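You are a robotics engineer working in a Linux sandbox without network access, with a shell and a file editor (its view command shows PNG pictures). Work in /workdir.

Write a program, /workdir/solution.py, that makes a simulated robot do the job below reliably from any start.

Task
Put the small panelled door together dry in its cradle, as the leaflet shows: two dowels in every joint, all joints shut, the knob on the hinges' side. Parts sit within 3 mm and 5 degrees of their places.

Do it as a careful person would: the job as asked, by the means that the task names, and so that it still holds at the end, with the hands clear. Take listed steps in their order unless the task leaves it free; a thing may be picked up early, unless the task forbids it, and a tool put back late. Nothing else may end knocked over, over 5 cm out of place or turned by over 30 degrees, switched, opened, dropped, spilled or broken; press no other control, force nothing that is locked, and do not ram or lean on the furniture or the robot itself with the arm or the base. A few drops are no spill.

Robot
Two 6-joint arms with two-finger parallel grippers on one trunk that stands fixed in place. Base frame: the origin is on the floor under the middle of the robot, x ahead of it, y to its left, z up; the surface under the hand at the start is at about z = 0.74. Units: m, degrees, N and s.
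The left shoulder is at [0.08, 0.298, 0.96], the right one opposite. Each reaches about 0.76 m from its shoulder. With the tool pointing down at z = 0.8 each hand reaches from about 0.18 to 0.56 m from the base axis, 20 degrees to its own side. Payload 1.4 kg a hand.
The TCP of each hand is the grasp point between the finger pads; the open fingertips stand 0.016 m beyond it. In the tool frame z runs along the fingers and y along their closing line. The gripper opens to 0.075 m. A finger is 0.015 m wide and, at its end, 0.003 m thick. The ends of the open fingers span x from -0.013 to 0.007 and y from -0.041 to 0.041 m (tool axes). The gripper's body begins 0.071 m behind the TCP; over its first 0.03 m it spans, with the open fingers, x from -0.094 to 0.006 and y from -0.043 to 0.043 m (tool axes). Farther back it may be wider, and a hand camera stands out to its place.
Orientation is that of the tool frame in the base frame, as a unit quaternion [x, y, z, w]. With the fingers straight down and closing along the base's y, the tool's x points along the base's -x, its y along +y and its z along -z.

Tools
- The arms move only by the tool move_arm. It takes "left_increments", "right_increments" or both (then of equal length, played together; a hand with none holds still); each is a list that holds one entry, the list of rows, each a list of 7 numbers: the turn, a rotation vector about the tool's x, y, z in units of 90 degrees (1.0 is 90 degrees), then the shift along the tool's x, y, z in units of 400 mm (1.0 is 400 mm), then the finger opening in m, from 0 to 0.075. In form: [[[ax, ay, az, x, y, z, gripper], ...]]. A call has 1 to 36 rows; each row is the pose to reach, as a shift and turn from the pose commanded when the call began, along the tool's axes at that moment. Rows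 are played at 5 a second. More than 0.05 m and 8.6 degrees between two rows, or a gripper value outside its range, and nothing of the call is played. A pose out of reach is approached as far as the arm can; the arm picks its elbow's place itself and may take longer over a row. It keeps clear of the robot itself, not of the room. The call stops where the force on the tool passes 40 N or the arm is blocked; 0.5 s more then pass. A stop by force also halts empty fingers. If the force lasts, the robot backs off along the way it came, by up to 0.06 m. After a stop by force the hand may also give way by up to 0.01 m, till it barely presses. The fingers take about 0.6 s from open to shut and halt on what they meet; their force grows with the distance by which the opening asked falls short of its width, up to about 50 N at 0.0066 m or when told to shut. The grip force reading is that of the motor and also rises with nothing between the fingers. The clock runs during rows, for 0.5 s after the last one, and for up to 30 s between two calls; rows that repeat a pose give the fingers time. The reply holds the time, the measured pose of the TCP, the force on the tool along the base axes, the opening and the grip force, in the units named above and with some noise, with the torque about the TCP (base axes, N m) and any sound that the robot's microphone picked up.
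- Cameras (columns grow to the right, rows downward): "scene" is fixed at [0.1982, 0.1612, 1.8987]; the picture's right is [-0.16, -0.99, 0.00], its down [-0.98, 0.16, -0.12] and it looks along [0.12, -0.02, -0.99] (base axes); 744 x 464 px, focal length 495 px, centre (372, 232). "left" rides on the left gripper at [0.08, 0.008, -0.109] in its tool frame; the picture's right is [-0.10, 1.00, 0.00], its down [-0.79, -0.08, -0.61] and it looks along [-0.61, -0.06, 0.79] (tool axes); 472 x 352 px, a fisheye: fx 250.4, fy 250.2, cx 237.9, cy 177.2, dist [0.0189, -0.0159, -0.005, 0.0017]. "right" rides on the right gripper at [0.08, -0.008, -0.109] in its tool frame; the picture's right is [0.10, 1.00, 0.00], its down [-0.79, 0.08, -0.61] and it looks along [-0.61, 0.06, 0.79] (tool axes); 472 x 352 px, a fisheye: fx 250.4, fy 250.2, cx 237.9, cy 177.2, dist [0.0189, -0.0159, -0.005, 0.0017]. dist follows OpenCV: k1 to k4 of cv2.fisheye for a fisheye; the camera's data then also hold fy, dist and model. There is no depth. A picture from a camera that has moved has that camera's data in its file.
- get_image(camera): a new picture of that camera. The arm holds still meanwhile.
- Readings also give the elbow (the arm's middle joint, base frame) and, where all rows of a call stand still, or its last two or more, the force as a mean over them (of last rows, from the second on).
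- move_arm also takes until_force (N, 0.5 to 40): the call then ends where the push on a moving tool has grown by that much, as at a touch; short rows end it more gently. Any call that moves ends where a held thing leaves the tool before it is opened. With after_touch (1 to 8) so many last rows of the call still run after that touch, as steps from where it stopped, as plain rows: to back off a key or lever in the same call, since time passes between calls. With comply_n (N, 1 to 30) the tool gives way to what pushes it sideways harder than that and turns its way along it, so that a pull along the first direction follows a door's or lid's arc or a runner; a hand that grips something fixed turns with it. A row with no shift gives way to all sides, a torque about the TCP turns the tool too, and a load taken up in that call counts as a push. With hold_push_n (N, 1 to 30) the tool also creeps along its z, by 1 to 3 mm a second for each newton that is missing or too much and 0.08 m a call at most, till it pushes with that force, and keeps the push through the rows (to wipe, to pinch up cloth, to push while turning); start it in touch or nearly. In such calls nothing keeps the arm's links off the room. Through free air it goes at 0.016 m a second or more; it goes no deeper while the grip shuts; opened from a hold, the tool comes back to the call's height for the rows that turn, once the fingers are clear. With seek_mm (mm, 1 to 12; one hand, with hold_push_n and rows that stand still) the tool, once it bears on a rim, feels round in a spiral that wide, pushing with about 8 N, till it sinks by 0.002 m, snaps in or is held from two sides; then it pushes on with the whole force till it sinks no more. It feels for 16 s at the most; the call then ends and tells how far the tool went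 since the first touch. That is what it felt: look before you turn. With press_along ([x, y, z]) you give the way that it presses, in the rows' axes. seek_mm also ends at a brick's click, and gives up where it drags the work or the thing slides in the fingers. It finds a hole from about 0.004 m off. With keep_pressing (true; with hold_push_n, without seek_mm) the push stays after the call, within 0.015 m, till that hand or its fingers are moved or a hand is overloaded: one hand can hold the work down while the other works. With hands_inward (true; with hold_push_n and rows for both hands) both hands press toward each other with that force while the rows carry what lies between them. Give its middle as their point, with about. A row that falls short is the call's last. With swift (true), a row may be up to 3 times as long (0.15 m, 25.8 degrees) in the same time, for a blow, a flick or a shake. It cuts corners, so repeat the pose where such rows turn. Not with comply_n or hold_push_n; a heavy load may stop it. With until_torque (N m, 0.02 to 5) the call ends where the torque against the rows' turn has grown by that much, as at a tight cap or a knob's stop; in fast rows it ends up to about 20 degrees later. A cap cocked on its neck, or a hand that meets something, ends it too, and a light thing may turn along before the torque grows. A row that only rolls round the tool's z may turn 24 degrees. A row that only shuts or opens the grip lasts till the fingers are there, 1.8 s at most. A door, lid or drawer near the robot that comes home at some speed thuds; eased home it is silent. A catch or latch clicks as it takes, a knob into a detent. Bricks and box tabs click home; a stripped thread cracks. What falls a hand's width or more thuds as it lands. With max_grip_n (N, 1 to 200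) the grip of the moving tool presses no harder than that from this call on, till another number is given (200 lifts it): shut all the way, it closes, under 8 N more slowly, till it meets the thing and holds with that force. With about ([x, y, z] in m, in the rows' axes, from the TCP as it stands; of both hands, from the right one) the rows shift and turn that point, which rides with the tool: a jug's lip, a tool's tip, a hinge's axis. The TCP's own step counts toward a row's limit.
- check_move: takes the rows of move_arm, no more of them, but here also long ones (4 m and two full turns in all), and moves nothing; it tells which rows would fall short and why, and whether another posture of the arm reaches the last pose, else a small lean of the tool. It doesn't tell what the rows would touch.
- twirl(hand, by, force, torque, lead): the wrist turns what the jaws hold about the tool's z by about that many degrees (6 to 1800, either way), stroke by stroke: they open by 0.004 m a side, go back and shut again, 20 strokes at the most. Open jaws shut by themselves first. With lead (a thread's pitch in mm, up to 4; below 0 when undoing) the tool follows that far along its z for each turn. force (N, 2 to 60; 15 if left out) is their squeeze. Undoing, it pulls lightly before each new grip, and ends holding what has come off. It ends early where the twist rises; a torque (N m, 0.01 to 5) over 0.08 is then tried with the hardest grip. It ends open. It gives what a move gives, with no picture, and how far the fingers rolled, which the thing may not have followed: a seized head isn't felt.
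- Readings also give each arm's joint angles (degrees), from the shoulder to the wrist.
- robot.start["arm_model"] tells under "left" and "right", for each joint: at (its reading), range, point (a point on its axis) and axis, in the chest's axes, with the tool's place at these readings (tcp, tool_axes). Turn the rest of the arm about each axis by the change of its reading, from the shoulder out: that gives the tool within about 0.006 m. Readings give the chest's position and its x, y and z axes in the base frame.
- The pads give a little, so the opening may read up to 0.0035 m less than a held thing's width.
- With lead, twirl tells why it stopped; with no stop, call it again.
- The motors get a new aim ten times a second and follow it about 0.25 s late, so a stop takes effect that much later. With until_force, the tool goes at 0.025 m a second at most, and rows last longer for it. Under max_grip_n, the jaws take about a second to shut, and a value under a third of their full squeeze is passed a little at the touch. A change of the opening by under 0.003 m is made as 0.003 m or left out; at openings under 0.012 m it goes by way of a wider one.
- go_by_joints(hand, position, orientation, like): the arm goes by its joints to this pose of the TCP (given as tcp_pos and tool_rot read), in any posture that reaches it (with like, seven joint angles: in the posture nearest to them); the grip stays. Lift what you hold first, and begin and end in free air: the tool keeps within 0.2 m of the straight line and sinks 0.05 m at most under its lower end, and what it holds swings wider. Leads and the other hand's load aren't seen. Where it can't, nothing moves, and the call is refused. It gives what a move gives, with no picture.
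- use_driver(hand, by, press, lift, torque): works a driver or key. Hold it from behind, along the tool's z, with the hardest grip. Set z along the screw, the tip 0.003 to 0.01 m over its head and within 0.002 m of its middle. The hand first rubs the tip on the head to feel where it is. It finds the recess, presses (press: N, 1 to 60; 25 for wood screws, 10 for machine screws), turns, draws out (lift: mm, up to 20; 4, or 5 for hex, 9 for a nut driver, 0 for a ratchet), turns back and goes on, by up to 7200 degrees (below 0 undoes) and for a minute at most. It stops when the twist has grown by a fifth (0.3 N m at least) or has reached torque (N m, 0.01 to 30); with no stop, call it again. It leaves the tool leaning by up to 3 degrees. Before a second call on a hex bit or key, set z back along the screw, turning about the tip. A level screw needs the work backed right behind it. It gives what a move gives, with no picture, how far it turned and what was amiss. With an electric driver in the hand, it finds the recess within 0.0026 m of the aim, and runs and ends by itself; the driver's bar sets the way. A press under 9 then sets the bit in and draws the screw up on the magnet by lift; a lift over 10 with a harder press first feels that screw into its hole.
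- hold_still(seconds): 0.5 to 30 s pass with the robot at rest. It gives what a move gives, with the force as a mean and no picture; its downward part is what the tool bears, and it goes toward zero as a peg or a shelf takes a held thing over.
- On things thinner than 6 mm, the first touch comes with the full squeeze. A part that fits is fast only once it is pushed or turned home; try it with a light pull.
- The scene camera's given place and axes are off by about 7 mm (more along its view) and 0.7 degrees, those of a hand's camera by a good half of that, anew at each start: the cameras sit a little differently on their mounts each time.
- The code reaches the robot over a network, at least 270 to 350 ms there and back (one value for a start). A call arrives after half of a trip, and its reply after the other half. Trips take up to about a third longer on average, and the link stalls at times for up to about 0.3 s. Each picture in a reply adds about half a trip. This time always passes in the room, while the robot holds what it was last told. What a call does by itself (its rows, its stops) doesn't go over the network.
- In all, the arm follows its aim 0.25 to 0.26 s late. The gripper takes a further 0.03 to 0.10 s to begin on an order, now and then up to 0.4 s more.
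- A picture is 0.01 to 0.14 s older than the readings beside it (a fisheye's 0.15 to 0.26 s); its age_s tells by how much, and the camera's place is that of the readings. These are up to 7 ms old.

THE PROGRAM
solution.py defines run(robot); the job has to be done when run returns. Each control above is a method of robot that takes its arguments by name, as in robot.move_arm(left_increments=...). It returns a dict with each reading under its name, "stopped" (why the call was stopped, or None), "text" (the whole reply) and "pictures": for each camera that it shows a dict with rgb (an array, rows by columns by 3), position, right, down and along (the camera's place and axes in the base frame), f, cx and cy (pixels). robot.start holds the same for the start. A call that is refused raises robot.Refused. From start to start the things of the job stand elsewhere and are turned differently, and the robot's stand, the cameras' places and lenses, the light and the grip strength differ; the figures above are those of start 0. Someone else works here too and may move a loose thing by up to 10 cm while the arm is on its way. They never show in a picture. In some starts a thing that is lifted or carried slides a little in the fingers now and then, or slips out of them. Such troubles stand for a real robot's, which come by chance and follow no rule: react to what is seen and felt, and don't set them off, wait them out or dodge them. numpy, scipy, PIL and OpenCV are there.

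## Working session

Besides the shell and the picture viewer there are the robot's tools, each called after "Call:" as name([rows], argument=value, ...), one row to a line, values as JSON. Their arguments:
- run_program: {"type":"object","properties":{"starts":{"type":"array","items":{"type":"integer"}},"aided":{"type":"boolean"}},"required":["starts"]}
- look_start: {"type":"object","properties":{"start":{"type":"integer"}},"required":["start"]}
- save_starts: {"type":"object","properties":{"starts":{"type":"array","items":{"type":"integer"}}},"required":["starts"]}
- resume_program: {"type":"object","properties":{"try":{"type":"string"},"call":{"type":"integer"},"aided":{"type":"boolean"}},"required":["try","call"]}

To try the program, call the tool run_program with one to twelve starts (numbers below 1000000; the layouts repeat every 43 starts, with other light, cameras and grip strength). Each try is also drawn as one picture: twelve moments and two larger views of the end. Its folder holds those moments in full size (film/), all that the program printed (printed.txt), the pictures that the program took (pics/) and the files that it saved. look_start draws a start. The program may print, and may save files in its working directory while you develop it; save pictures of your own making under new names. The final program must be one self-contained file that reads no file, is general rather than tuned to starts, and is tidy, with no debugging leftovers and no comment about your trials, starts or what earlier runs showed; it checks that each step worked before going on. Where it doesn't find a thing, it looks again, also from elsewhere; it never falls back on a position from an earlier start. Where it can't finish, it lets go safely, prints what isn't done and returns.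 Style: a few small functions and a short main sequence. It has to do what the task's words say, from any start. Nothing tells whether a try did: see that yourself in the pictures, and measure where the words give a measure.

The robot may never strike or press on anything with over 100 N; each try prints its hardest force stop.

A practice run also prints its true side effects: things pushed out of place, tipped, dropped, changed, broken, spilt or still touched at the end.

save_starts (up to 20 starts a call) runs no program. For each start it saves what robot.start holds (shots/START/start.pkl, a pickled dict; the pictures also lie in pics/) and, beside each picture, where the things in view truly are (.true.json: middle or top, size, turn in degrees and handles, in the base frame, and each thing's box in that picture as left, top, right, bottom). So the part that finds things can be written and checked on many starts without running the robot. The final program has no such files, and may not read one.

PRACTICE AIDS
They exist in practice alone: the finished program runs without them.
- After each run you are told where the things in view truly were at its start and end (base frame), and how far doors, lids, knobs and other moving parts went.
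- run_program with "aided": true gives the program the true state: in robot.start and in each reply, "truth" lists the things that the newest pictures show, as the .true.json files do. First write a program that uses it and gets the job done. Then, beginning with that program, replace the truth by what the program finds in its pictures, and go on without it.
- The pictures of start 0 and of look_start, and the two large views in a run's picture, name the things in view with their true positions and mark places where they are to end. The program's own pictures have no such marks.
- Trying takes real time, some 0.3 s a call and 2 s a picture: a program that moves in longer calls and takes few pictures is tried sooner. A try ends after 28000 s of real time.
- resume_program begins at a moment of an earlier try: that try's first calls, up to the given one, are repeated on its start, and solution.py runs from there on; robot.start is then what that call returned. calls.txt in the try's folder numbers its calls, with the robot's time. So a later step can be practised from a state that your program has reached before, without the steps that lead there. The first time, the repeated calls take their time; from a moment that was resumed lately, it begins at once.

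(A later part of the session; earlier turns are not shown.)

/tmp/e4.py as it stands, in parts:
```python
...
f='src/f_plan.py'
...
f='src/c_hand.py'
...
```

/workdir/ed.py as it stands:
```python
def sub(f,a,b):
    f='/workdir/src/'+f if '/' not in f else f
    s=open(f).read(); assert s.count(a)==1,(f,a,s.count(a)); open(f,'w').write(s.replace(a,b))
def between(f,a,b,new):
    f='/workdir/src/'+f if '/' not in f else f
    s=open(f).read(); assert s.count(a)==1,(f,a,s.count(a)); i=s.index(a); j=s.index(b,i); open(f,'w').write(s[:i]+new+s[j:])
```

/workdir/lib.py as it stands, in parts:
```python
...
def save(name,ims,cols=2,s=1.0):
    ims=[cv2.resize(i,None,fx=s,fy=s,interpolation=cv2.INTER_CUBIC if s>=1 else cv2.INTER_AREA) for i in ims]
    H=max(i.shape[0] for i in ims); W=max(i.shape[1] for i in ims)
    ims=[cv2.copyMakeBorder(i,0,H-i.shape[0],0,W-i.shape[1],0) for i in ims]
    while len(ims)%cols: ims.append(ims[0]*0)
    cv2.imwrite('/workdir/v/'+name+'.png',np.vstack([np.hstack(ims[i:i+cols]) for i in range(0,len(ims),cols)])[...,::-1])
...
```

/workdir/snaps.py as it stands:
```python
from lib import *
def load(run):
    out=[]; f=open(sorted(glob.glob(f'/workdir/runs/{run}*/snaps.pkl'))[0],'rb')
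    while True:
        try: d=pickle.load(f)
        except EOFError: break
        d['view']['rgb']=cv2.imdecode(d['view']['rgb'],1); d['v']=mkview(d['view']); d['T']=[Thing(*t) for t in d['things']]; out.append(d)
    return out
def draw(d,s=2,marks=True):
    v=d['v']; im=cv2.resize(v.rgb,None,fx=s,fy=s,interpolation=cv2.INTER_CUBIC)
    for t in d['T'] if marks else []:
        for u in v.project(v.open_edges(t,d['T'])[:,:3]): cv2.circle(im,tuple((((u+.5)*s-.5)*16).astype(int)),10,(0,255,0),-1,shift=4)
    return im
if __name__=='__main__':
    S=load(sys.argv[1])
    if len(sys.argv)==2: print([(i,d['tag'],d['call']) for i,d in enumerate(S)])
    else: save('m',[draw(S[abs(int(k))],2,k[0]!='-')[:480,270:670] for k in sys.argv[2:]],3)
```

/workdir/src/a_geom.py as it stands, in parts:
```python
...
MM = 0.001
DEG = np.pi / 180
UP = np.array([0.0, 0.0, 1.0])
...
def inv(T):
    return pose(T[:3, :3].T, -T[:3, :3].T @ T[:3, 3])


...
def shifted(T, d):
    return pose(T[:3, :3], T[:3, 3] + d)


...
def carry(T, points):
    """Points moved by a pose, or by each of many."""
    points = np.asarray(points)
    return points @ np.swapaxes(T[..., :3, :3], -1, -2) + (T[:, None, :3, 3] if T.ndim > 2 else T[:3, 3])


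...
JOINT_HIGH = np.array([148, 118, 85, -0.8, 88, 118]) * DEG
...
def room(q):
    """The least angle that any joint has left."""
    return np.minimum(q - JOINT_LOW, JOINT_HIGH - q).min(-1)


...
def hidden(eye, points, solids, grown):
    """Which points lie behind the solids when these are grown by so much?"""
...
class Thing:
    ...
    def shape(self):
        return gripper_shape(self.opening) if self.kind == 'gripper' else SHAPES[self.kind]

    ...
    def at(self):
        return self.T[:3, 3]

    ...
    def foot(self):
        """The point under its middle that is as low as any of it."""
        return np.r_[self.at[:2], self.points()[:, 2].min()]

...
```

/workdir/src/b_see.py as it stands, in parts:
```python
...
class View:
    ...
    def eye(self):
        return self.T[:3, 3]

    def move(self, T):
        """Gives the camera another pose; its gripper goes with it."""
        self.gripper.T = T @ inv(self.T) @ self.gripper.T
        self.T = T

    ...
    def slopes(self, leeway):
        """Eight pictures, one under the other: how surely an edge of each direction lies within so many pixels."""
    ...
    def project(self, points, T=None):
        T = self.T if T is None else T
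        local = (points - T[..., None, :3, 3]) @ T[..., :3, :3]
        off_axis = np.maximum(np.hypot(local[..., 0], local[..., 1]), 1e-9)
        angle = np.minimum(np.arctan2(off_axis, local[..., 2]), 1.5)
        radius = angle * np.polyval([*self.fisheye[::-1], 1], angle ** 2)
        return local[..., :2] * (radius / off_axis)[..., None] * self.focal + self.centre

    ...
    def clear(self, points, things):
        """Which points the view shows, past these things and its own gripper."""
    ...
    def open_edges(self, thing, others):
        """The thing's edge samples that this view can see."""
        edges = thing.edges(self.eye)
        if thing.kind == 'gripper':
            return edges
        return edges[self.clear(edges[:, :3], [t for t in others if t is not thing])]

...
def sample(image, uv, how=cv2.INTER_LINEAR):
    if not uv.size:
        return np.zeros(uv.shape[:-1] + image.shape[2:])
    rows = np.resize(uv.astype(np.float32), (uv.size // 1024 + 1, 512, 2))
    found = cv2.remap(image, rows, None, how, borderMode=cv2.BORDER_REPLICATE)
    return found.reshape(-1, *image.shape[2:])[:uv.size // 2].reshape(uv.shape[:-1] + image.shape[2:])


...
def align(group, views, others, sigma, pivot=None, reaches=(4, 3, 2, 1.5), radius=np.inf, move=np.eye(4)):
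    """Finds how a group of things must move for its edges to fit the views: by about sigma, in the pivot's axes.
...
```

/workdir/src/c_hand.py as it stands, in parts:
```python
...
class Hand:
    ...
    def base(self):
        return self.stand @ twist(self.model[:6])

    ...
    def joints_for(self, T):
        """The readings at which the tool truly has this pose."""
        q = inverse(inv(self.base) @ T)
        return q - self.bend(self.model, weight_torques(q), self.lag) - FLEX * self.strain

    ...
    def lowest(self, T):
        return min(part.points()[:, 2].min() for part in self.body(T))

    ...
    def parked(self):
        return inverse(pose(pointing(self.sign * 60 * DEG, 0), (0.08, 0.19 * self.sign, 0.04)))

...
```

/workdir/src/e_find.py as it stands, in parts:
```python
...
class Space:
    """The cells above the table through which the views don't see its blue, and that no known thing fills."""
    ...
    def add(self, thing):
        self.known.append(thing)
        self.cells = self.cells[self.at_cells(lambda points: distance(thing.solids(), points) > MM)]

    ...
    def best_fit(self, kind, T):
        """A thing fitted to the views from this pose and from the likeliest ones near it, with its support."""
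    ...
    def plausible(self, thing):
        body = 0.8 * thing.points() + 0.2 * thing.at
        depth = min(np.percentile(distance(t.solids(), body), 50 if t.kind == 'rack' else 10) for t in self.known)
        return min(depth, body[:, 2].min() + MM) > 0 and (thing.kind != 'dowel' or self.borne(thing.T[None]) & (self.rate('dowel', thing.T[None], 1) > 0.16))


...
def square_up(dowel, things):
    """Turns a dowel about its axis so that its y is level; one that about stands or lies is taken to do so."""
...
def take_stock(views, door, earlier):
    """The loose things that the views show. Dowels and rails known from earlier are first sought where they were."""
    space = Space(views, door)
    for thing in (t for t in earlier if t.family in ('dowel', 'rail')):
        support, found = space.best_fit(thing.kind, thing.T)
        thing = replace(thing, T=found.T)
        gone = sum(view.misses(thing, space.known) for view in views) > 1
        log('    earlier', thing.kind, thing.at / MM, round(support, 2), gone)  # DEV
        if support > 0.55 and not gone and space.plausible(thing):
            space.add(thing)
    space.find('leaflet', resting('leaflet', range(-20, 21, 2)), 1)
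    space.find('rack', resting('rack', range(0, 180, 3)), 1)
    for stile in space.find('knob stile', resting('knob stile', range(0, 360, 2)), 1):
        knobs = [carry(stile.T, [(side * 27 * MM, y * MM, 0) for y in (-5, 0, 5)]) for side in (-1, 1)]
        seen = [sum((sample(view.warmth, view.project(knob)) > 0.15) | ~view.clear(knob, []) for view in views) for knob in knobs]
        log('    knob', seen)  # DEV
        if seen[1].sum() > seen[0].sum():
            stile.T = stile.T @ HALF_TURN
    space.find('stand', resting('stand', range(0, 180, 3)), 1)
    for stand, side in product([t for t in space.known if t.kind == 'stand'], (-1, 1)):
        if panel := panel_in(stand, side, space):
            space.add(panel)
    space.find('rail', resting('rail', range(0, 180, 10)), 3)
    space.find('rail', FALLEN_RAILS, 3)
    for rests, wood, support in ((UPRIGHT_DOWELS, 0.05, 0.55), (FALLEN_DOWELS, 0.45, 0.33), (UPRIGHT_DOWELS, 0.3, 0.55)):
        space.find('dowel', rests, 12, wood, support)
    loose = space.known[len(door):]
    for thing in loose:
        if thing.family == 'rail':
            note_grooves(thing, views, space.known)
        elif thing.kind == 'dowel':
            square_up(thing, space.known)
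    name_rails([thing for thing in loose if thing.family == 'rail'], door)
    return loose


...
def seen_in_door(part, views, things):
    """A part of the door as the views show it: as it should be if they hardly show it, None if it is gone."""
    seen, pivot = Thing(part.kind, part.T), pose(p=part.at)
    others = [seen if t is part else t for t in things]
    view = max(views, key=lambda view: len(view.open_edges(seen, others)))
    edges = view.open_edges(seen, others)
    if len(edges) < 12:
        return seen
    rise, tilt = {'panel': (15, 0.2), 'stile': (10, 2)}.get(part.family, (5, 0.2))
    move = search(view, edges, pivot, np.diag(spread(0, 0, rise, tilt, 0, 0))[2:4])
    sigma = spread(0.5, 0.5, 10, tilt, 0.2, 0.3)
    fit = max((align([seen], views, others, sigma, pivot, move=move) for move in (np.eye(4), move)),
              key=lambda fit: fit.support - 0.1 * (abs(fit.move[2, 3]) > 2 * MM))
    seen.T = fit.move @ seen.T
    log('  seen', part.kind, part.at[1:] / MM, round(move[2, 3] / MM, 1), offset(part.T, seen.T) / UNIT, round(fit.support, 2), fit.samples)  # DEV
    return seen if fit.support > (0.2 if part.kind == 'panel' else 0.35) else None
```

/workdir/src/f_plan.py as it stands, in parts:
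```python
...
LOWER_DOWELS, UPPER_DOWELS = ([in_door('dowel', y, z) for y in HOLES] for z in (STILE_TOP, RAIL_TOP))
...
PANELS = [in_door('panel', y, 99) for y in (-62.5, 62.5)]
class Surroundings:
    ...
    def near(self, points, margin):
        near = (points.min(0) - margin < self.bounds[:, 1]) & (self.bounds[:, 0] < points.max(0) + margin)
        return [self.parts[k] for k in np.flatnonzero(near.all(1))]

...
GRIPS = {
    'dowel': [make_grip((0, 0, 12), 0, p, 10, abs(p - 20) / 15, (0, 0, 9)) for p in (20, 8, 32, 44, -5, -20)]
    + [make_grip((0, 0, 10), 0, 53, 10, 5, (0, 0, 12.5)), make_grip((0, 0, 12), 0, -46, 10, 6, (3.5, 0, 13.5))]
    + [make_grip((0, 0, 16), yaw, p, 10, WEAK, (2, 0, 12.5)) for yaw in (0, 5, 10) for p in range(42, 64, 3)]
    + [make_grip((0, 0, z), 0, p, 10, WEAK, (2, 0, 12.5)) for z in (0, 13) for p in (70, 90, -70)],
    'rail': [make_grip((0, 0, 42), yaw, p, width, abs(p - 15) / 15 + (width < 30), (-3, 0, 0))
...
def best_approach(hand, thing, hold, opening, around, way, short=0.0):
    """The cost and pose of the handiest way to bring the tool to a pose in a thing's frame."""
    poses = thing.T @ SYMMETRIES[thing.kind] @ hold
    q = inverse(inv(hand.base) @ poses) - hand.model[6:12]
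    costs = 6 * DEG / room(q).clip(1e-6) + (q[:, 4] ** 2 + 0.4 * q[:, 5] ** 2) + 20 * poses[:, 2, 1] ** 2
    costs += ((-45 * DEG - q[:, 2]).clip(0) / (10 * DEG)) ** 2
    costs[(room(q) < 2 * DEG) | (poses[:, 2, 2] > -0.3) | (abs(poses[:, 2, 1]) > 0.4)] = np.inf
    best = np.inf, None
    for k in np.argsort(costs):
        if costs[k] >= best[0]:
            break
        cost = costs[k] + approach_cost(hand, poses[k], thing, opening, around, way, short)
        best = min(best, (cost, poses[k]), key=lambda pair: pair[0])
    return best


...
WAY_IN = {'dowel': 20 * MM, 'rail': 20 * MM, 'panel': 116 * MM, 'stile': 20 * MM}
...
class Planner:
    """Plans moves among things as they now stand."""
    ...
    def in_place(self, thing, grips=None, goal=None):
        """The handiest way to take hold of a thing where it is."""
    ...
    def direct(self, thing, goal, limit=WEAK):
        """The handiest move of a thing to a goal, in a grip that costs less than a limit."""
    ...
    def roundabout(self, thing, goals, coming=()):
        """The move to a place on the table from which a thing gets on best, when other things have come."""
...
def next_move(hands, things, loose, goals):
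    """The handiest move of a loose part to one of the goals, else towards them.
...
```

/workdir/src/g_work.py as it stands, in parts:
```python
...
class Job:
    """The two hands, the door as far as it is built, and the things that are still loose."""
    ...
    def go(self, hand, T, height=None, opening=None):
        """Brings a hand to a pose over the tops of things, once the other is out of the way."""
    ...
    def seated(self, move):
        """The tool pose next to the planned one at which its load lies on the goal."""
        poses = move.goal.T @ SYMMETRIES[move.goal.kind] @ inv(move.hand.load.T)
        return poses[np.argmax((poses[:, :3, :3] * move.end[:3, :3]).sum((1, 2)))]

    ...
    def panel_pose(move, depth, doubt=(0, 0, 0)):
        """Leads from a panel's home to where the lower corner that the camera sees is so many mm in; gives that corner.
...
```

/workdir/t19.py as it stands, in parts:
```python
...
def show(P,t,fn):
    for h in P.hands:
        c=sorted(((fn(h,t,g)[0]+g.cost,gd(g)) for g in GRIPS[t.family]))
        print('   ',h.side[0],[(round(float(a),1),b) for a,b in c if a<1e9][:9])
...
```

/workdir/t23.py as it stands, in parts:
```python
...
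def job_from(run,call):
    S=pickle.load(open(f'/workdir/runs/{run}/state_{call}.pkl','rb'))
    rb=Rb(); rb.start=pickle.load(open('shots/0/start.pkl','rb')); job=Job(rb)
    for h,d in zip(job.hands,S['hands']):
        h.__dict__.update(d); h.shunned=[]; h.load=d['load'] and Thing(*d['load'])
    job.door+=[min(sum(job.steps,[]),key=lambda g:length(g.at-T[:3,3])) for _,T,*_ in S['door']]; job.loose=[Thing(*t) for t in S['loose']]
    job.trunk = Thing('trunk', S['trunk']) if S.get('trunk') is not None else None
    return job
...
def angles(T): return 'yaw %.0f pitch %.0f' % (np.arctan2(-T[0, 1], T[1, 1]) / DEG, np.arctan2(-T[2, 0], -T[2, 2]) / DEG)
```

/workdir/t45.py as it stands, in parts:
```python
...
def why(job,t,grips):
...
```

```bash
cd /workdir && grep -n "JOINT_LOW" src/a_geom.py | head -2; grep 'stock\|earlier dowel' runs/046_start147/log.txt | cut -c1-520 | head -9; ls runs/046_start147 runs/046_start167 | tr '\n' ' '; awk '/TROUBLE a dowel is missing @ 821/{f=1} f' runs/046_start147/log.txt | grep 'seen\|hover\|shut' | cut -c1-120 | head; awk '/^MOVE @453 /{f=1} /TROUBLE/{f=0} f' runs/046_start147/log.txt | grep 'steer' | tail -8 | cut -c1-120; grep -n "def misses" -A22 src/b_see.py; grep -n "def gripper_shape" -A26 src/a_geom.py
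```

```text
117:JOINT_LOW = np.array([-148, -88, -62, -178, -88, -118]) * DEG
162:    return np.minimum(q - JOINT_LOW, JOINT_HIGH - q).min(-1)
stock [('lea', 198, -343, 10), ('rac', 94, -313, 11), ('kno', -204, -190, 22), ('sta', -120, 290, 14), ('pan', -120, 230, 66), ('pan', -120, 350, 66), ('end', -161, 124, 55), ('end', -155, 452, 55), ('mid', 52, 473, 55), ('dow', -107, -401, 20), ('dow', -152, -118, 20), ('dow', -86, -79, 20), ('dow', -161, 21, 20), ('dow', -54, -351, 20), ('dow', -61, -305, 20), ('dow', -14, -446, 20), ('dow', 79, -146, 21), ('dow', 186, -43, 21), ('dow', 95, -504, 21), ('dow', 61, -413, 22, 24), ('dow', 59, -79, 5, 90)] 21 dowels 
    earlier dowel [-107.1 -400.9   20.5] 0.84 False
    earlier dowel [ -54.2 -351.1   19.8] 0.77 False
    earlier dowel [ -60.8 -305.1   20.2] 0.76 False
    earlier dowel [ -14.2 -445.8   20.4] 0.94 False
    earlier dowel [  93.  -502.7   23.2] 0.91 False
    earlier dowel [ 59.2 -78.7   5. ] 0 False
stock [('dow', -107, -401, 20), ('dow', -54, -351, 20), ('dow', -61, -305, 20), ('dow', -14, -446, 20), ('lea', 198, -343, 10), ('rac', 94, -313, 11), ('kno', -204, -190, 23), ('sta', -122, 290, 14), ('pan', -120, 231, 66), ('pan', -122, 350, 66), ('dow', 92, -502, 21, 13)] 11 dowels 5
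    earlier dowel [-107.  -401.    20.2] 0.82 False
runs/046_start147: calls.txt film film.png log.txt pics printed.txt snaps.pkl solution.py state_111.pkl state_151.pkl state_188.pkl state_227.pkl state_264.pkl state_301.pkl state_348.pkl state_406.pkl state_444.pkl state_599.pkl state_658.pkl state_730.pkl state_75.pkl state_814.pkl state_902.pkl  runs/046_start167: calls.txt film film.png log.txt pics printed.txt snaps.pkl solution.py state_1001.pkl state_1039.pkl state_1074.pkl state_116.pkl state_1168.pkl state_1266.pkl state_157.pkl state_194.pkl state_324.pkl state_359.pkl state_398.pkl state_473.pkl state_511.pkl state_543.pkl state_579.pkl state_655.pkl state_727.pkl state_768.pkl state_78.pkl state_804.pkl state_843.pkl state_895.pkl state_931.pkl state_962.pkl   seen middle rail [  0. 100.] -0.4 [-0.3 -0.   0.2 -0.   0.1 -0.1] 0.55 332
  seen end rail [125. 100.] -0.1 [ 0.1  0.2 -0.3 -0.1  0.1 -0. ] 0.72 362
  seen end rail [-125.  100.] -0.4 [-0.  -0.2 -0.2 -0.1  0.  -0.2] 0.71 368
  seen panel [-62.5  99. ] -1.6 [ 0.2 -0.2 -0.1  0.1  0.   0. ] 0.51 209
  seen panel [62.5 99. ] 48.5 [ 0.9  1.2 48.  -0.1  0.1 -0. ] 0.57 227
  hover [ 1.   1.2 -0.  -0.   0.1 -0.3] 0.34 157
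  hover [ 1.1 -0.  -0.1 -0.   0.1 -0.4] 0.33 157
  shut 0.0 [ 0.9 -0.5  6.5 -0.3 -1.  -0.2]
      steer 20.7367063583064 [0.5 0.4 3.8] [ 0.1 -0.4 -0.4  0.7  0.  -0.1]
      steer 14.7367063583064 [ 0.7  0.4 -2.1] [-0.1  0.6 -0.2 -0.2  0.3 -0. ]
      steer 8 [0.9 0.7 0. ] [-0.   0.5 -0.6  0.4  0.3  0.1]
      steer 4 [1.  0.4 0.3] [ 0.1 -0.  -0.  -0.1  0.1 -0.1]
      steer 1.5 [1.1 0.2 0.9] [ 0.  -0.2  0.1 -0.2  0.1 -0.1]
      steer 0 [ 1.1 -0.2  2.3] [-0.  -0.4 -0.   0.1  0.1 -0.1]
      steer -0.5 [0.9 1.6 2.6] [ 0.1 -0.3 -0.1  0.2  0.3 -0. ]
      steer -1 [1.  0.8 2.9] [-0.1 -0.5  0.2  0.   0.4 -0.1]
45:    def misses(self, thing, things):
46-        """Does bare table show where a thing should?"""
47-        points = (0.7 * thing.points() + 0.3 * thing.at)[::1 + len(thing.shape.points) // 60]
48-        seen = self.clear(points, [t for t in things if t is not thing])
49-        blue = cv2.erode((self.warmth < 0.15).astype(np.uint8), np.ones((7, 7)))
50-        return seen.mean() > 0.4 and sample(blue, self.project(points[seen])).mean() > 0.5
51-
52-    def slopes(self, leeway):
53-        """Eight pictures, one under the other: how surely an edge of each direction lies within so many pixels."""
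54-        du, dv = np.gradient(self.tones, axis=(1, 0))
55-        slopes = np.dstack([length(du * np.cos(a) + dv * np.sin(a)) for a in np.arange(8) * np.pi / 8])
56-        steepest = slopes.max(-1, keepdims=True) + 1e-9
57-        slopes = np.clip(8 * steepest / self.tones[..., :1] ** 0.75 - 0.4, 0, 1) * (slopes / steepest) ** 6
58-        slopes = cv2.dilate(slopes.astype(np.float32), np.ones((2 * leeway - 1,) * 2))
59-        slopes = cv2.GaussianBlur(slopes, (0, 0), leeway / 2)
60-        return np.vstack(np.moveaxis(105 + 150 * slopes - 105 * slopes.mean(-1, keepdims=True), -1, 0)).round().astype(np.uint8)
61-
62-    def match(self, uv, run, slopes):
63-        """How well edges run by these pixels in these directions."""
64-        layer = np.round(np.arctan2(run[..., 0], -run[..., 1]) / np.pi * 8) % 8
65-        return (sample(slopes, uv + layer[..., None] * (0, len(self.rgb))) / 150 - 0.7) * self.shows(uv)
66-
67-    def project(self, points, T=None):
314:def gripper_shape(opening):
315-    """The gripper with its camera at an opening given in mm."""
316-    solids, outline, edges = [], [], []
317-    for s in (-1, 1):
318-        def section(z, thick):
319-            return [(x, s * (opening / 2 + y), z) for x, y in ((6.7, 0), (6.7, thick), (z - 18, thick), (z - 18, 0))]
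320-        for a, b in (((16, 3), (-12, 8)), ((-12, 8), (-52, 25)), ((-52, 25), (-71, 26))):
321-            solids += [hull(section(*a) + section(*b))]
322-            outline += [line(p, q) for p, q in zip(section(*a), section(*b))]
323-        outline += [chain(section(16, 3) + section(16, 3)[:1], 3)]
324-        edges += [chain([(6.5, s * (opening / 2 + y), z) for z, y in FINGER_BACK], 2),
325-                  line((-11.3, s * opening / 2, 5), (-31.4, s * (opening / 2 + 1.2), -14), 2),
326-                  line((6.5, s * (opening / 2 + 1), 15.5), (6.5, s * (opening / 2 + 2), 15.5), 0.15)]
327-    boxes = [(-94, 7, -45, 45, -101, -66), (-90, 0, -45, 45, -210, -101), (0, 80, -14, 14, -145, -113)]
328-    camera = carry(CAMERA_MOUNT, np.array(list(product((-22, 22), (-13, 13), (-28, 1)))) * MM) / MM
329-    outline += [box_edges(*b, step=9) for b in boxes] + [line(a, b, 9) for a, b in combinations(camera, 2)]
330-    shape = Shape([], edges, solids + [box(*b) for b in boxes] + [hull(camera)], outline)
331-    shape.seen = shape.solids[:-2]
332-    return shape
333-
334-
335-def facing(kind, poses, eye):
336-    """The poses, those of round things turned so that x and z point to the eye's side."""
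337-    if kind in ('dowel', 'knob'):
338-        poses, sight = poses.copy(), eye - poses[..., :3, 3]
339-        poses[..., :3, 2] *= np.where((poses[..., :3, 2] * sight).sum(-1, keepdims=True) < 0, -1, 1)
340-        side = np.cross(poses[..., :3, 2], sight)
```

```bash
cd /workdir && cat > t70.py <<'E'
from t45 import *
job=job_from('046_start147',444)
m=next_move(job.hands,job.things,job.loose,PANELS); h=m.hand
print(gd(m.grip),m.cost,JOINT_HIGH/DEG)
print('home',h.joints_for(m.end)/DEG)
for d in (0,8,14,26): print(d,h.joints_for(Job.panel_pose(m,d)[0]@m.end)/DEG, h.joints_for(shifted(m.end,(116-d)*MM*UP))/DEG)
job=job_from('046_start147',730)
d=[t for t in job_from('046_start147',444).loose if t.kind=='dowel' and t.at[2]<.01][0]
job.loose.append(d)
P=Planner(job.hands,job.things)
m=P.in_place(d); print(m.cost, m.hand and (m.hand.side, gd(m.grip), m.start[:3,2]))
m=min((P.direct(d,g) for g in UPPER_DOWELS),key=lambda m:m.cost); print(m.cost)
m=P.roundabout(d,UPPER_DOWELS); print(m.cost)
E
OMP_NUM_THREADS=1 python t70.py; cat > t71.py <<'E'
from snaps import *
S=load('046_start147'); sel=[d for d in S if d['tag']=='door' and 902<=d['call']<=912]
out=[]
for d in sel[:2]:
    out.append(draw(d,1.4,0)); d['T']=[t if not (t.kind=='panel' and t.at[1]>0) else Thing('panel',shifted(t.T,.048*UP)) for t in d['T']]
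    v=d['v']; im=draw(d,1.4,0); s=1.4
    for t in d['T']:
        if t.kind=='panel':
            for u in v.project(v.open_edges(t,d['T'])[:,:3]): cv2.circle(im,tuple((((u+.5)*s-.5)*16).astype(int)),10,(0,255,0),-1,shift=4)
    out.append(im)
save('m',out,2)
E
OMP_NUM_THREADS=1 python t71.py
```

```text
y90 p-32 z45 12 11.772876796306013 [148.  118.   85.   -0.8  88.  118. ]
home [-18.66  47.8  -19.12 -36.89 -30.94 114.48]
0 [-21.63  46.07 -46.6   -9.21 -23.78 116.17] [-18.6   47.04 -44.35 -10.87 -30.95 114.41]
8 [-21.92  45.59 -43.86 -11.59 -23.71 116.48] [-18.61  46.45 -41.46 -13.18 -30.95 114.42]
14 [-21.24  45.22 -41.1  -13.71 -25.17 116.08] [-18.61  46.11 -39.48 -14.82 -30.95 114.42]
26 [-18.62  45.64 -35.92 -17.91 -30.94 114.43] [-18.62  45.64 -35.92 -17.91 -30.94 114.43]
inf None
inf
inf
```

View /workdir/v/m.png

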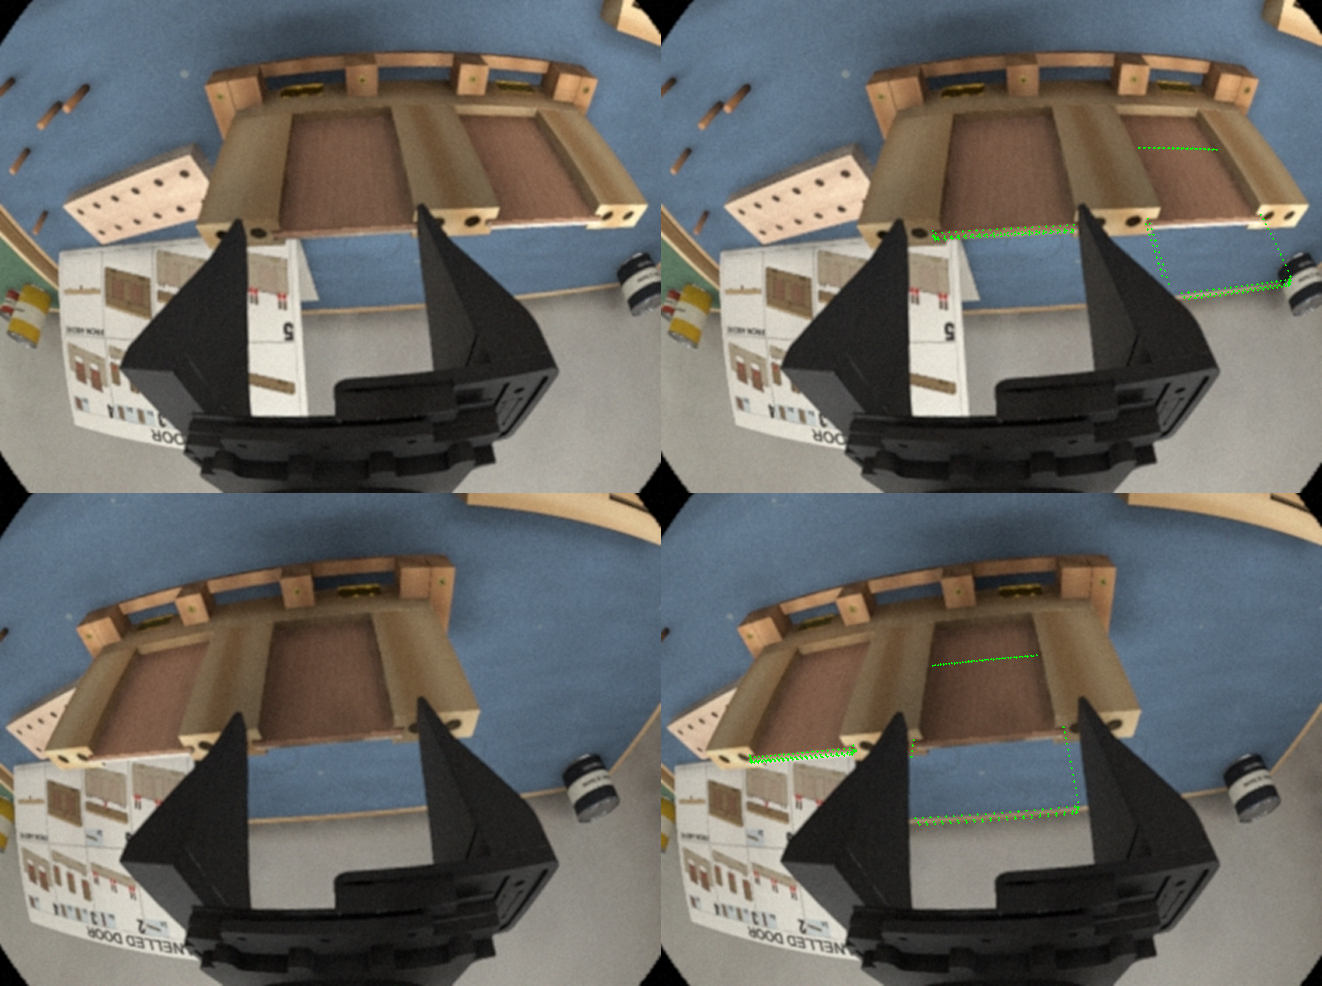

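```bash
cd /workdir && cat t45.py | head -40; grep MOVE runs/046_start147/log.txt | head -10 | cut -c1-120; cat > t72.py <<'E'
from t45 import *
for c in (75,264,301):
    job=job_from('046_start147',c)
    d=[t for t in job.loose if t.kind=='dowel' and t.at[2]<.01][0]
    P=Planner(job.hands,job.things)
    m=P.in_place(d); print(c,d.at/MM,d.T[:3,2],m.cost, m.hand and (m.hand.side, gd(m.grip), m.start[:3,2]))
    m=min((P.direct(d,g) for g in LOWER_DOWELS),key=lambda m:m.cost); print(m.cost)
    if c==75: why(job,d,GRIPS['dowel'][:12])
E
OMP_NUM_THREADS=1 python t72.py 2>&1 | cut -c1-170 | head -60
```

```text
from t23 import *
def why(job,t,grips):
    P=Planner(job.hands,job.things); A=P.around(t)
    for h in job.hands:
        for name,g in grips:
            poses=t.T@SYMMETRIES[t.kind]@g.T; q=inverse(inv(h.base)@poses)-h.model[6:12]
            ok=(room(q)>2*DEG)&(poses[:,2,2]<-.3)&(abs(poses[:,2,1])<.4); rows=[]
            for p,qq in zip(poses[ok],q[ok]):
                G=h.gripper(p,g.width+.01); piv=t.foot()+.02*UP
                gaps={k.kind:round(Surroundings([k]).gap(G,-1)/MM,1) for k in job.things if k is not t}
                k=min(gaps,key=gaps.get)
                rows.append((angles(p)[4:].split()[0],'J3 %.0f J4 %.0f'%tuple(qq[2:4]/DEG),k[:5],float(gaps[k]),'tab %.0f'%(G.points()[:,2].min()/MM),'read %.0f'%(TRUNK.gap(h.gripper(h.foot@forward(h.joints_for(p)),g.width+.01),-1)/MM),'arm %.0f'%(A.arm_gap(h,h.joints_for(p))/MM),float(h.within_reach(shifted(p,.024*UP),piv,9)[1])))
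            if rows: print(h.side[0],name,sorted(rows,key=lambda r:-r[3])[:2])
if __name__=='__main__':
    job=job_from('042_start52',78); t=[t for t in job.loose if t.kind=='dowel'][-1]; print([h.base[:3,3]/MM for h in job.hands])
    why(job,t,[(gd(g),g) for g in GRIPS['dowel']])
    job=job_from('042_start84',max(int(f.split('_')[-1][:-4]) for f in glob.glob('runs/042_start84/state_*.pkl')))
    t=[t for t in job.loose if t.family=='rail'][0]; print([h.base[:3,3]/MM for h in job.hands])
    why(job,t,[(gd(g)+' x%d'%(g.T[0,3]/MM),g) for g in GRIPS['rail'] if g.T[1,1]>.5 or g.T[0,1]<-.5])
MOVE @75 left dowel [185.6 -42.7  20.7] yaw -45 pitch 53 -> [   0. -136.   45.] yaw -45 pitch 53 cost 10.9
MOVE @111 right dowel [  61.5 -412.7   21.5] yaw 16 pitch 8 -> [  0. -11.  45.] yaw 45 pitch 32 cost 7.0
MOVE @151 right dowel [  78.7 -146.2   20.5] yaw 25 pitch 20 -> [   0. -114.   45.] yaw -0 pitch 20 cost 3.9
MOVE @188 left dowel [-86.4 -78.8  19.9] yaw -36 pitch 20 -> [  0. 114.  45.] yaw -15 pitch 20 cost 3.1
MOVE @227 left dowel [-152.4 -117.9   20.1] yaw -67 pitch 20 -> [  0. 136.  45.] yaw -0 pitch 20 cost 3.3
MOVE @264 left dowel [-160.5   21.3   19.9] yaw -42 pitch 20 -> [ 0. 11. 45.] yaw -15 pitch 20 cost 3.3
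MOVE @311 left middle rail [ 52.1 472.6  55. ] yaw -12 pitch 28 -> [  0.   0. 100.] yaw -0 pitch 28 cost 2.2
MOVE @348 left end rail [-155.2  452.3   55. ] yaw 114 pitch 15 -> [  0. 125. 100.] yaw -0 pitch 15 cost 1.7
MOVE @406 right end rail [-161.4  123.9   55. ] yaw 120 pitch 40 -> [   0. -125.  100.] yaw -0 pitch 40 cost 3.7
MOVE @453 left panel [-120.1  230.2   66.3] yaw -90 pitch -32 -> [  0.  -62.5  99. ] yaw 90 pitch -32 cost 11.8
75 [ 59.24 -78.7    5.  ] [ 1.   -0.04  0.  ] inf None
inf
Traceback (most recent call last):
  File "/workdir/t72.py", line 8, in <module>
    if c==75: why(job,d,GRIPS['dowel'][:12])
              ~~~^^^^^^^^^^^^^^^^^^^^^^^^^^^
  File "/workdir/t45.py", line 5, in why
    for name,g in grips:
        ^^^^^^
TypeError: cannot unpack non-iterable Grip object
```

```bash
cd /workdir && cat > t72.py <<'E'
from t45 import *
job=job_from('046_start147',301)
d=[t for t in job.loose if t.kind=='dowel' and t.at[2]<.01][0]
print([h.base[:3,3]/MM for h in job.hands])
why(job,d,[(gd(g),g) for g in GRIPS['dowel']])
E
OMP_NUM_THREADS=1 python t72.py 2>&1 | cut -c1-230 | head -60; grep -n "'cradle'" -A12 src/a_geom.py | head -40; grep -n "^def pointing" -A5 src/a_geom.py
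```

```text
[array([-449.18,  227.67,  218.35]), array([-436.95, -367.89,  219.86])]
l y0 p-20 z20 0 [('-2', 'J3 15 J4 -139', 'hinge', -11.4, 'tab -54', 'read 30', 'arm 30', 0.0), ('-2', 'J3 10 J4 -132', 'hinge', -11.6, 'tab -51', 'read 30', 'arm 30', 0.0)]
l y0 p-46 z18 0 [('-2', 'J3 -12 J4 -81', 'hinge', -6.2, 'tab 1', 'read 30', 'arm 30', 0.0), ('-2', 'J3 -1 J4 -95', 'hinge', -7.2, 'tab -2', 'read 30', 'arm 30', 0.0)]
l y0 p-70 z2 0 [('-2', 'J3 -53 J4 -44', 'cradl', 3.3, 'tab -3', 'read 30', 'arm 30', 0.0)]
l y0 p-70 z15 0 [('-2', 'J3 -42 J4 -49', 'cradl', -4.1, 'tab -3', 'read 30', 'arm 30', 0.0)]
r y0 p-20 z20 0 [('-2', 'J3 5 J4 -126', 'hinge', -11.4, 'tab -54', 'read 30', 'arm 30', 0.0), ('-2', 'J3 12 J4 -133', 'hinge', -11.6, 'tab -51', 'read 30', 'arm 30', 0.0)]
r y0 p-46 z18 0 [('-2', 'J3 -8 J4 -84', 'hinge', -6.2, 'tab 1', 'read 30', 'arm 30', 0.0), ('-2', 'J3 -24 J4 -68', 'hinge', -7.2, 'tab -2', 'read 30', 'arm 30', 0.0)]
r y0 p-70 z2 0 [('-2', 'J3 -36 J4 -55', 'cradl', 8.4, 'tab -3', 'read 30', 'arm 30', 0.0)]
r y0 p-70 z15 0 [('-2', 'J3 -57 J4 -35', 'cradl', 0.4, 'tab 0', 'read 30', 'arm 30', 0.5), ('-2', 'J3 -30 J4 -58', 'cradl', -1.0, 'tab -3', 'read 30', 'arm 30', 0.0)]
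289:    'cradle': cradle_shape(),
290-    'hinge stile': hinge_stile_shape(),
291-    'rack': rack_shape(),
292-    'dowel': Shape([], [ring(0, 0, 20, 3.9, 12), ring(0, 0, -18.8, 4.7, 12), line((0, -5, -17), (0, -5, 17), 2.5),
293-                        line((0, 5, -17), (0, 5, 17), 2.5)],
294-                   [rod(0, 0, 5.1, -20, 20)], [ring(0, 0, z, 5, 8) for z in range(-20, 21, 5)]),
295-    'rail': rail_shape([]),
296-    'end rail': rail_shape([1]),
297-    'middle rail': rail_shape([-1, 1]),
298-    'panel': panel_shape(),
299-    'knob stile': Shape([(-12, 12, -150, 150, -22.5, 22.5), (-34, -12, -11, 11, -8, 14)],
300-                        [box_edges(-12, 12, -150, 150, -22.5, 22.5, 5)]),
301-    'knob': Shape([(-5, 5, -5, 5, -2, 2)], [line((0, y, -2), (0, y, 2), 0.4) for y in (-11, 11)]),
110:def pointing(yaw, pitch, roll=0.0):
111-    """Tool axes: fingers down, leaning by pitch towards the heading yaw."""
112-    return rz(yaw) @ ry(-pitch) @ rx(roll) @ np.diag([-1.0, 1.0, -1.0])
113-
114-
115-# ---------------------------------------------------------------- an arm, from its foot
```

```bash
cd /workdir && python - <<'E'
import pickle,glob
s=pickle.load(open(sorted(glob.glob('shots/*/start.pkl'))[0],'rb'))
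print([(j['at'],j['range']) for j in s['arm_model']['left']['joints']] if isinstance(s['arm_model']['left'],dict) and 'joints' in s['arm_model']['left'] else s['arm_model']['left'])
E
sed -n 115,122p src/a_geom.py; cat t23.py | head -30; cat t11.py | head -50
```

```text
{'at': [5.32, -0.78, 0.0, 107.27, 73.32, 90.47, 5.4], 'range': [[-148.0, 173.0], [-88.0, 118.0], [0.0, 0.0], [2.0, 175.0], [-88.0, 88.0], [2.0, 178.0], [-118.0, 118.0]], 'point': [[0.06, 0.3, -0.0409], [0.0799, 0.2981, 0.0], [0.0799, 0.2981, 0.0], [0.0763, 0.2985, 0.264], [0.3272, 0.2751, 0.252], [0.3668, 0.2714, 0.1781], [0.3276, 0.2754, 0.1427]], 'axis': [[0.0, 0.0, -1.0], [0.0927, 0.9957, 0.0], [0.0, 0.0, 0.0], [0.0927, 0.9957, 0.0], [0.0927, 0.9957, 0.0], [0.9957, -0.0927, 0.0032], [-0.0039, -0.0078, 1.0]], 'slides': [False, False, False, False, False, False, False], 'tcp': [0.2841, 0.2763, 0.0115], 'tool_axes': [[-1.0, -0.0014, -0.004], [-0.0014, 1.0, 0.0078], [0.0039, 0.0078, -1.0]]}
# ---------------------------------------------------------------- an arm, from its foot

JOINT_LOW = np.array([-148, -88, -62, -178, -88, -118]) * DEG
JOINT_HIGH = np.array([148, 118, 85, -0.8, 88, 118]) * DEG
WRIST_TO_TCP = np.array([0.044, 0, 0.1663])


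def links(q):
from t19 import *
def job_from(run,call):
    S=pickle.load(open(f'/workdir/runs/{run}/state_{call}.pkl','rb'))
    rb=Rb(); rb.start=pickle.load(open('shots/0/start.pkl','rb')); job=Job(rb)
    for h,d in zip(job.hands,S['hands']):
        h.__dict__.update(d); h.shunned=[]; h.load=d['load'] and Thing(*d['load'])
    job.door+=[min(sum(job.steps,[]),key=lambda g:length(g.at-T[:3,3])) for _,T,*_ in S['door']]; job.loose=[Thing(*t) for t in S['loose']]
    job.trunk = Thing('trunk', S['trunk']) if S.get('trunk') is not None else None
    return job
if __name__=='__main__':
    job=job_from('039_start18',897)
    P=Planner(job.hands,job.things)
    for t in job.loose:
        print(t.kind,t.at/MM,t.T[:3,2],t.T[:3,1])
        if t.kind=='dowel': show(P,t,P.take)
    d=[t for t in job.loose if t.kind=='dowel'][1]
    h=job.hands[1]
    for g in GRIPS['dowel']:
        poses=d.T@SYMMETRIES['dowel']@g.T; q=inverse(inv(h.base)@poses)-h.model[6:12]
        ok=(room(q)>2*DEG)&(poses[:,2,2]<-.4)&(abs(poses[:,2,1])<.4)
        print(gd(g),[(angles_(p),round(P.around(d).gap(h.gripper(p,.02))/MM,1),round(P.around(d).arm_gap(h,h.joints_for(p))/MM)) for p in poses[ok] for angles_ in [lambda T:(round(np.arctan2(-T[0,1],T[1,1])/DEG),round(np.arccos(-T[2,2])/DEG),round(T[2,1]/DEG))]])
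def angles(T): return 'yaw %.0f pitch %.0f' % (np.arctan2(-T[0, 1], T[1, 1]) / DEG, np.arctan2(-T[2, 0], -T[2, 2]) / DEG)
# dry run of the planner and the routes on the true layouts
from t9 import *
import lib
def log(*a): pass
lib.log=log
def dry(st):
    bench=pose(p=(*B[st][:2,3],.74)); H=hands_for(st,bench); T=things_for(st,bench); t0=time.time()
    ks=[k for k in T if k.kind=='knob stile'][0]
    if (ks.T[0,0]>0)==(st in (3,5,11,12,14,30,37,39)): ks.T=ks.T@HALF_TURN
    ks.T[:3,3]+=ks.T[:3,0]*0.011
    for k in T:
        if k.kind=='dowel': square_up(k)
    job=Job.__new__(Job); job.hands=H; job.door=list(CRADLE); job.loose=[k for k in T if k.kind!='hinge stile']; job.busy=None; job.trunk=None
    job.steps=[LOWER_DOWELS,RAILS,PANELS,UPPER_DOWELS,[in_door('knob stile',0,177.5)]]
    for h in H:
        h.q=h.aim=h.parked()
        def travel(w,step=0,h=h):
            if len(w): h.q=h.aim=w[-1]
        h.travel=travel
    out=[]
    for goals in map(list,job.steps):
        o=[]
        for n in range(14):
            goals=[g for g in goals if g not in job.door]
            if not goals: break
            while goals and sum(t.family==goals[0].family for t in job.loose)<len(goals): job.door.append(goals.pop(len(goals)//2))
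            if not goals: break
            try:
                m=next_move(H,job.things,job.loose,goals); h=m.hand; tag='%s%s%.0f'%('' if m.goal in goals else '~'+m.thing.kind[0],h.side[0].upper(),m.cost)
                o.append(tag)
                if m.thing.kind in('panel','knob stile'): o[-1]+='(%s)'%desc(m)[6:].replace(' ','')
                h.gap=h.opening=0.03
                job.go(h,shifted(m.start,(m.thing.points()[:,2].max()+.018-h.lowest(m.start))*UP),opening=m.grip.width+m.grip.slack+.01)
                h.q=h.near(m.start); h.gap=m.grip.width; h.opening=0; job.loose.remove(m.thing); h.load=Thing(m.thing.kind,inv(m.start)@m.thing.T@m.grip.tipping)
                home=job.seated(m); h.tip=carry(inv(home),m.goal.foot())
                job.go(h,shifted(home,(WAY_IN[m.goal.family]+.025)*UP))
                h.q=h.near(home); h.load=None; h.tip=np.zeros(3); h.gap=h.opening=m.grip.width+.008
                (job.door if m.goal in goals else job.loose).append(m.goal)
            except Trouble as e:
                o.append('!!'+str(e)+str([(t.at/MM).round().tolist() for t in job.loose if t.family==goals[0].family])+str([round(g.at[1]*1000) for g in goals])); job.door+=goals
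                for h in H: h.load=None; h.tip=np.zeros(3); h.q=h.parked()
        out.append(' '.join(o))
    print('%2d %.2f %5.2f'%(st,*bench[:2,3]),' | '.join(out),'%.0fs'%(time.time()-t0),flush=True)
for st in map(int,sys.argv[1:]): dry(st)
```

```bash
cd /workdir && python - <<'E'
from ed import *
sub('src/f_plan.py','''for z in (0, 13) for p in (70, 90, -70)],''','''for z in (0, 13, -13) for p in (70, 90, -70, -60, -52)],''')
sub('src/f_plan.py','''    costs[(room(q) < 2 * DEG) | (poses''','''    costs[(room(q) < 2 * DEG) | (abs(q[:, 5]) > 112 * DEG) | (poses''')
between('src/b_see.py','    def misses(self, thing, things):','    def slopes(','''    def bare(self, thing, things):
        """The share of a thing in whose place bare table shows; 0 if it is mostly hidden."""
        points = (0.7 * thing.points() + 0.3 * thing.at)[::1 + len(thing.shape.points) // 60]
        seen = self.clear(points, [t for t in things if t is not thing])
        blue = cv2.erode((self.warmth < 0.15).astype(np.uint8), np.ones((7, 7)))
        return sample(blue, self.project(points[seen])).mean() if seen.mean() > 0.4 else 0

    def misses(self, thing, things):
        return self.bare(thing, things) > 0.5

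''')
sub('src/e_find.py','''    """The loose things that the views show. Dowels and rails known from earlier are first sought where they were."""
    space = Space(views, door)
    for thing in (t for t in earlier if t.family in ('dowel', 'rail')):
        support, found = space.best_fit(thing.kind, thing.T)
        thing = replace(thing, T=found.T)
        gone = sum(view.misses(thing, space.known) for view in views) > 1
        log('    earlier', thing.kind, thing.at / MM, round(support, 2), gone)  # DEV
        if support > 0.55 and not gone and space.plausible(thing):
            space.add(thing)
''','''    """The loose things that the views show. Dowels and rails known from earlier are first sought where they were.

    If dowels are missing in the end, those whose places are hidden are taken to be there still.
    """
    space, unseen = Space(views, door), []
    for thing in (t for t in earlier if t.family in ('dowel', 'rail')):
        support, found = space.best_fit(thing.kind, thing.T)
        thing = replace(thing, T=found.T)
        gone = sum(view.misses(thing, space.known) for view in views) > 1
        log('    earlier', thing.kind, thing.at / MM, round(support, 2), gone)  # DEV
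        if support > 0.55 and not gone and space.plausible(thing):
            space.add(thing)
        elif not (support or gone) and thing.kind == 'dowel':
            unseen.append(thing)
''')
sub('src/e_find.py','''    loose = space.known[len(door):]
''','''    loose = space.known[len(door):] + unseen[:12 - sum(thing.kind == 'dowel' for thing in space.known)]
''')
sub('src/e_find.py','''    fit = max((align([seen], views, others, sigma, pivot, move=move) for move in (np.eye(4), move)),
              key=lambda fit: fit.support - 0.1 * (abs(fit.move[2, 3]) > 2 * MM))
''','''
    def merit(fit):
        moved = Thing(part.kind, fit.move @ part.T)
        return fit.support - (0.1 + view.bare(moved, [t for t in things if t is not part])) * (abs(fit.move[2, 3]) > 2 * MM)

    fit = max((align([seen], views, others, sigma, pivot, move=move) for move in (np.eye(4), move)), key=merit)
''')
E
cat > t73.py <<'E'
from snaps import *
from t23 import job_from
S=load('046_start147'); sel=[d for d in S if d['tag']=='door' and 902<=d['call']<=912]
views=[d['v'] for d in sel[:2]]; door=sel[0]['T']
for p in door[2:]:
    if p.kind=='panel':
        seen_in_door(p,views,door); print([v.bare(Thing('panel',shifted(p.T,z*UP)),[t for t in door if t is not p]) for v in views for z in (0,.02,.048)])
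E
OMP_NUM_THREADS=1 python t73.py
cat > t74.py <<'E'
# dry run of the planner and the routes from the first survey of runs
from t23 import *
import lib,re
def log(*a): pass
lib.log=log
def dry(run):
    c=min(int(f.split('_')[-1][:-4]) for f in glob.glob(f'runs/{run}/state_*.pkl'))
    job=job_from(run,c); H=job.hands; t0=time.time()
    for t in job.loose:
        if t.kind=='dowel': square_up(t,job.things)
    for h in H:
        h.q=h.aim=h.parked()
        def travel(w,step=0,h=h):
            if len(w): h.q=h.aim=w[-1]
        h.travel=travel
    out=[]
    for goals in map(list,job.steps):
        o=[]
        for n in range(14):
            goals=[g for g in goals if g not in job.door]
            if not goals: break
            try:
                m=next_move(H,job.things,job.loose,goals); h=m.hand; tag='%s%s%.0f'%('' if m.goal in goals else '~'+m.thing.kind[0],h.side[0].upper(),m.cost)
                o.append(tag)
                if m.thing.kind in('panel','knob stile'): o[-1]+='(%s)'%angles(m.end).split()[-1]
                h.gap=h.opening=0.03
                job.go(h,shifted(m.start,(m.thing.points()[:,2].max()+.018-h.lowest(m.start))*UP),opening=m.grip.width+m.grip.slack+.01)
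                h.q=h.near(m.start); h.gap=m.grip.width; h.opening=0; job.loose.remove(m.thing); h.load=Thing(m.thing.kind,inv(m.start)@m.thing.T@m.grip.tipping)
                home=job.seated(m); h.tip=carry(inv(home),m.goal.foot())
                job.go(h,shifted(home,(WAY_IN[m.goal.family]+.025)*UP))
                h.q=h.near(home); h.load=None; h.tip=np.zeros(3); h.gap=h.opening=m.grip.width+.008
                (job.door if m.goal in goals else job.loose).append(m.goal)
            except Trouble as e:
                o.append('!!'+str(e)+str([(t.at/MM).round().tolist() for t in job.loose if t.family==goals[0].family])+str([round(g.at[1]*1000) for g in goals])); job.door+=goals
                for h in H: h.load=None; h.tip=np.zeros(3); h.q=h.parked()
        out.append(' '.join(o))
    print('%2d'%(int(run.split('start')[1])%43),run[:3],' | '.join(out),'%.0fs'%(time.time()-t0),flush=True)
import lib as L
for run in sys.argv[1:]: dry(run)
E
python - <<'E'
import glob
best={}
for d in sorted(glob.glob('runs/0[34]*_start*')):
    if int(d[5:8])>=36 and d[5:8] not in('037','038','039','040','043') and glob.glob(d+'/state_*.pkl'): best[int(d.split('start')[1])%43]=d[5:]
open('layouts.txt','w').write('\n'.join(best[k] for k in sorted(best))); print(len(best),[k for k in range(43) if k not in best])
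E
OMP_NUM_THREADS=1 timeout 300 python t74.py 046_start147 | grep -v route
```

```text
  seen panel [-62.5  99. ] -1.6 [ 0.18 -0.2  -0.06  0.13  0.03  0.03] 0.51 209
[np.float64(0.0), np.float64(0.0), np.float64(0.23214285714285715), np.float64(0.0), np.float64(0.0), np.float64(0.0)]
  seen panel [62.5 99. ] 48.5 [ 0.61 -0.26 -0.19 -0.01  0.09  0.02] 0.45 227
[np.float64(0.0), np.float64(0.0), np.float64(0.39215686274509803), np.float64(0.0), np.float64(0.0), np.float64(0.35714285714285715)]
40 [0, 4, 6]
18 046 L11 R7 R4 L3 L3 L3 | ~dR27 L2 L2 R4 | L13(40) L7(32) | R13 R4 R5 R5 L6 R9 | L6(30) 63s
```

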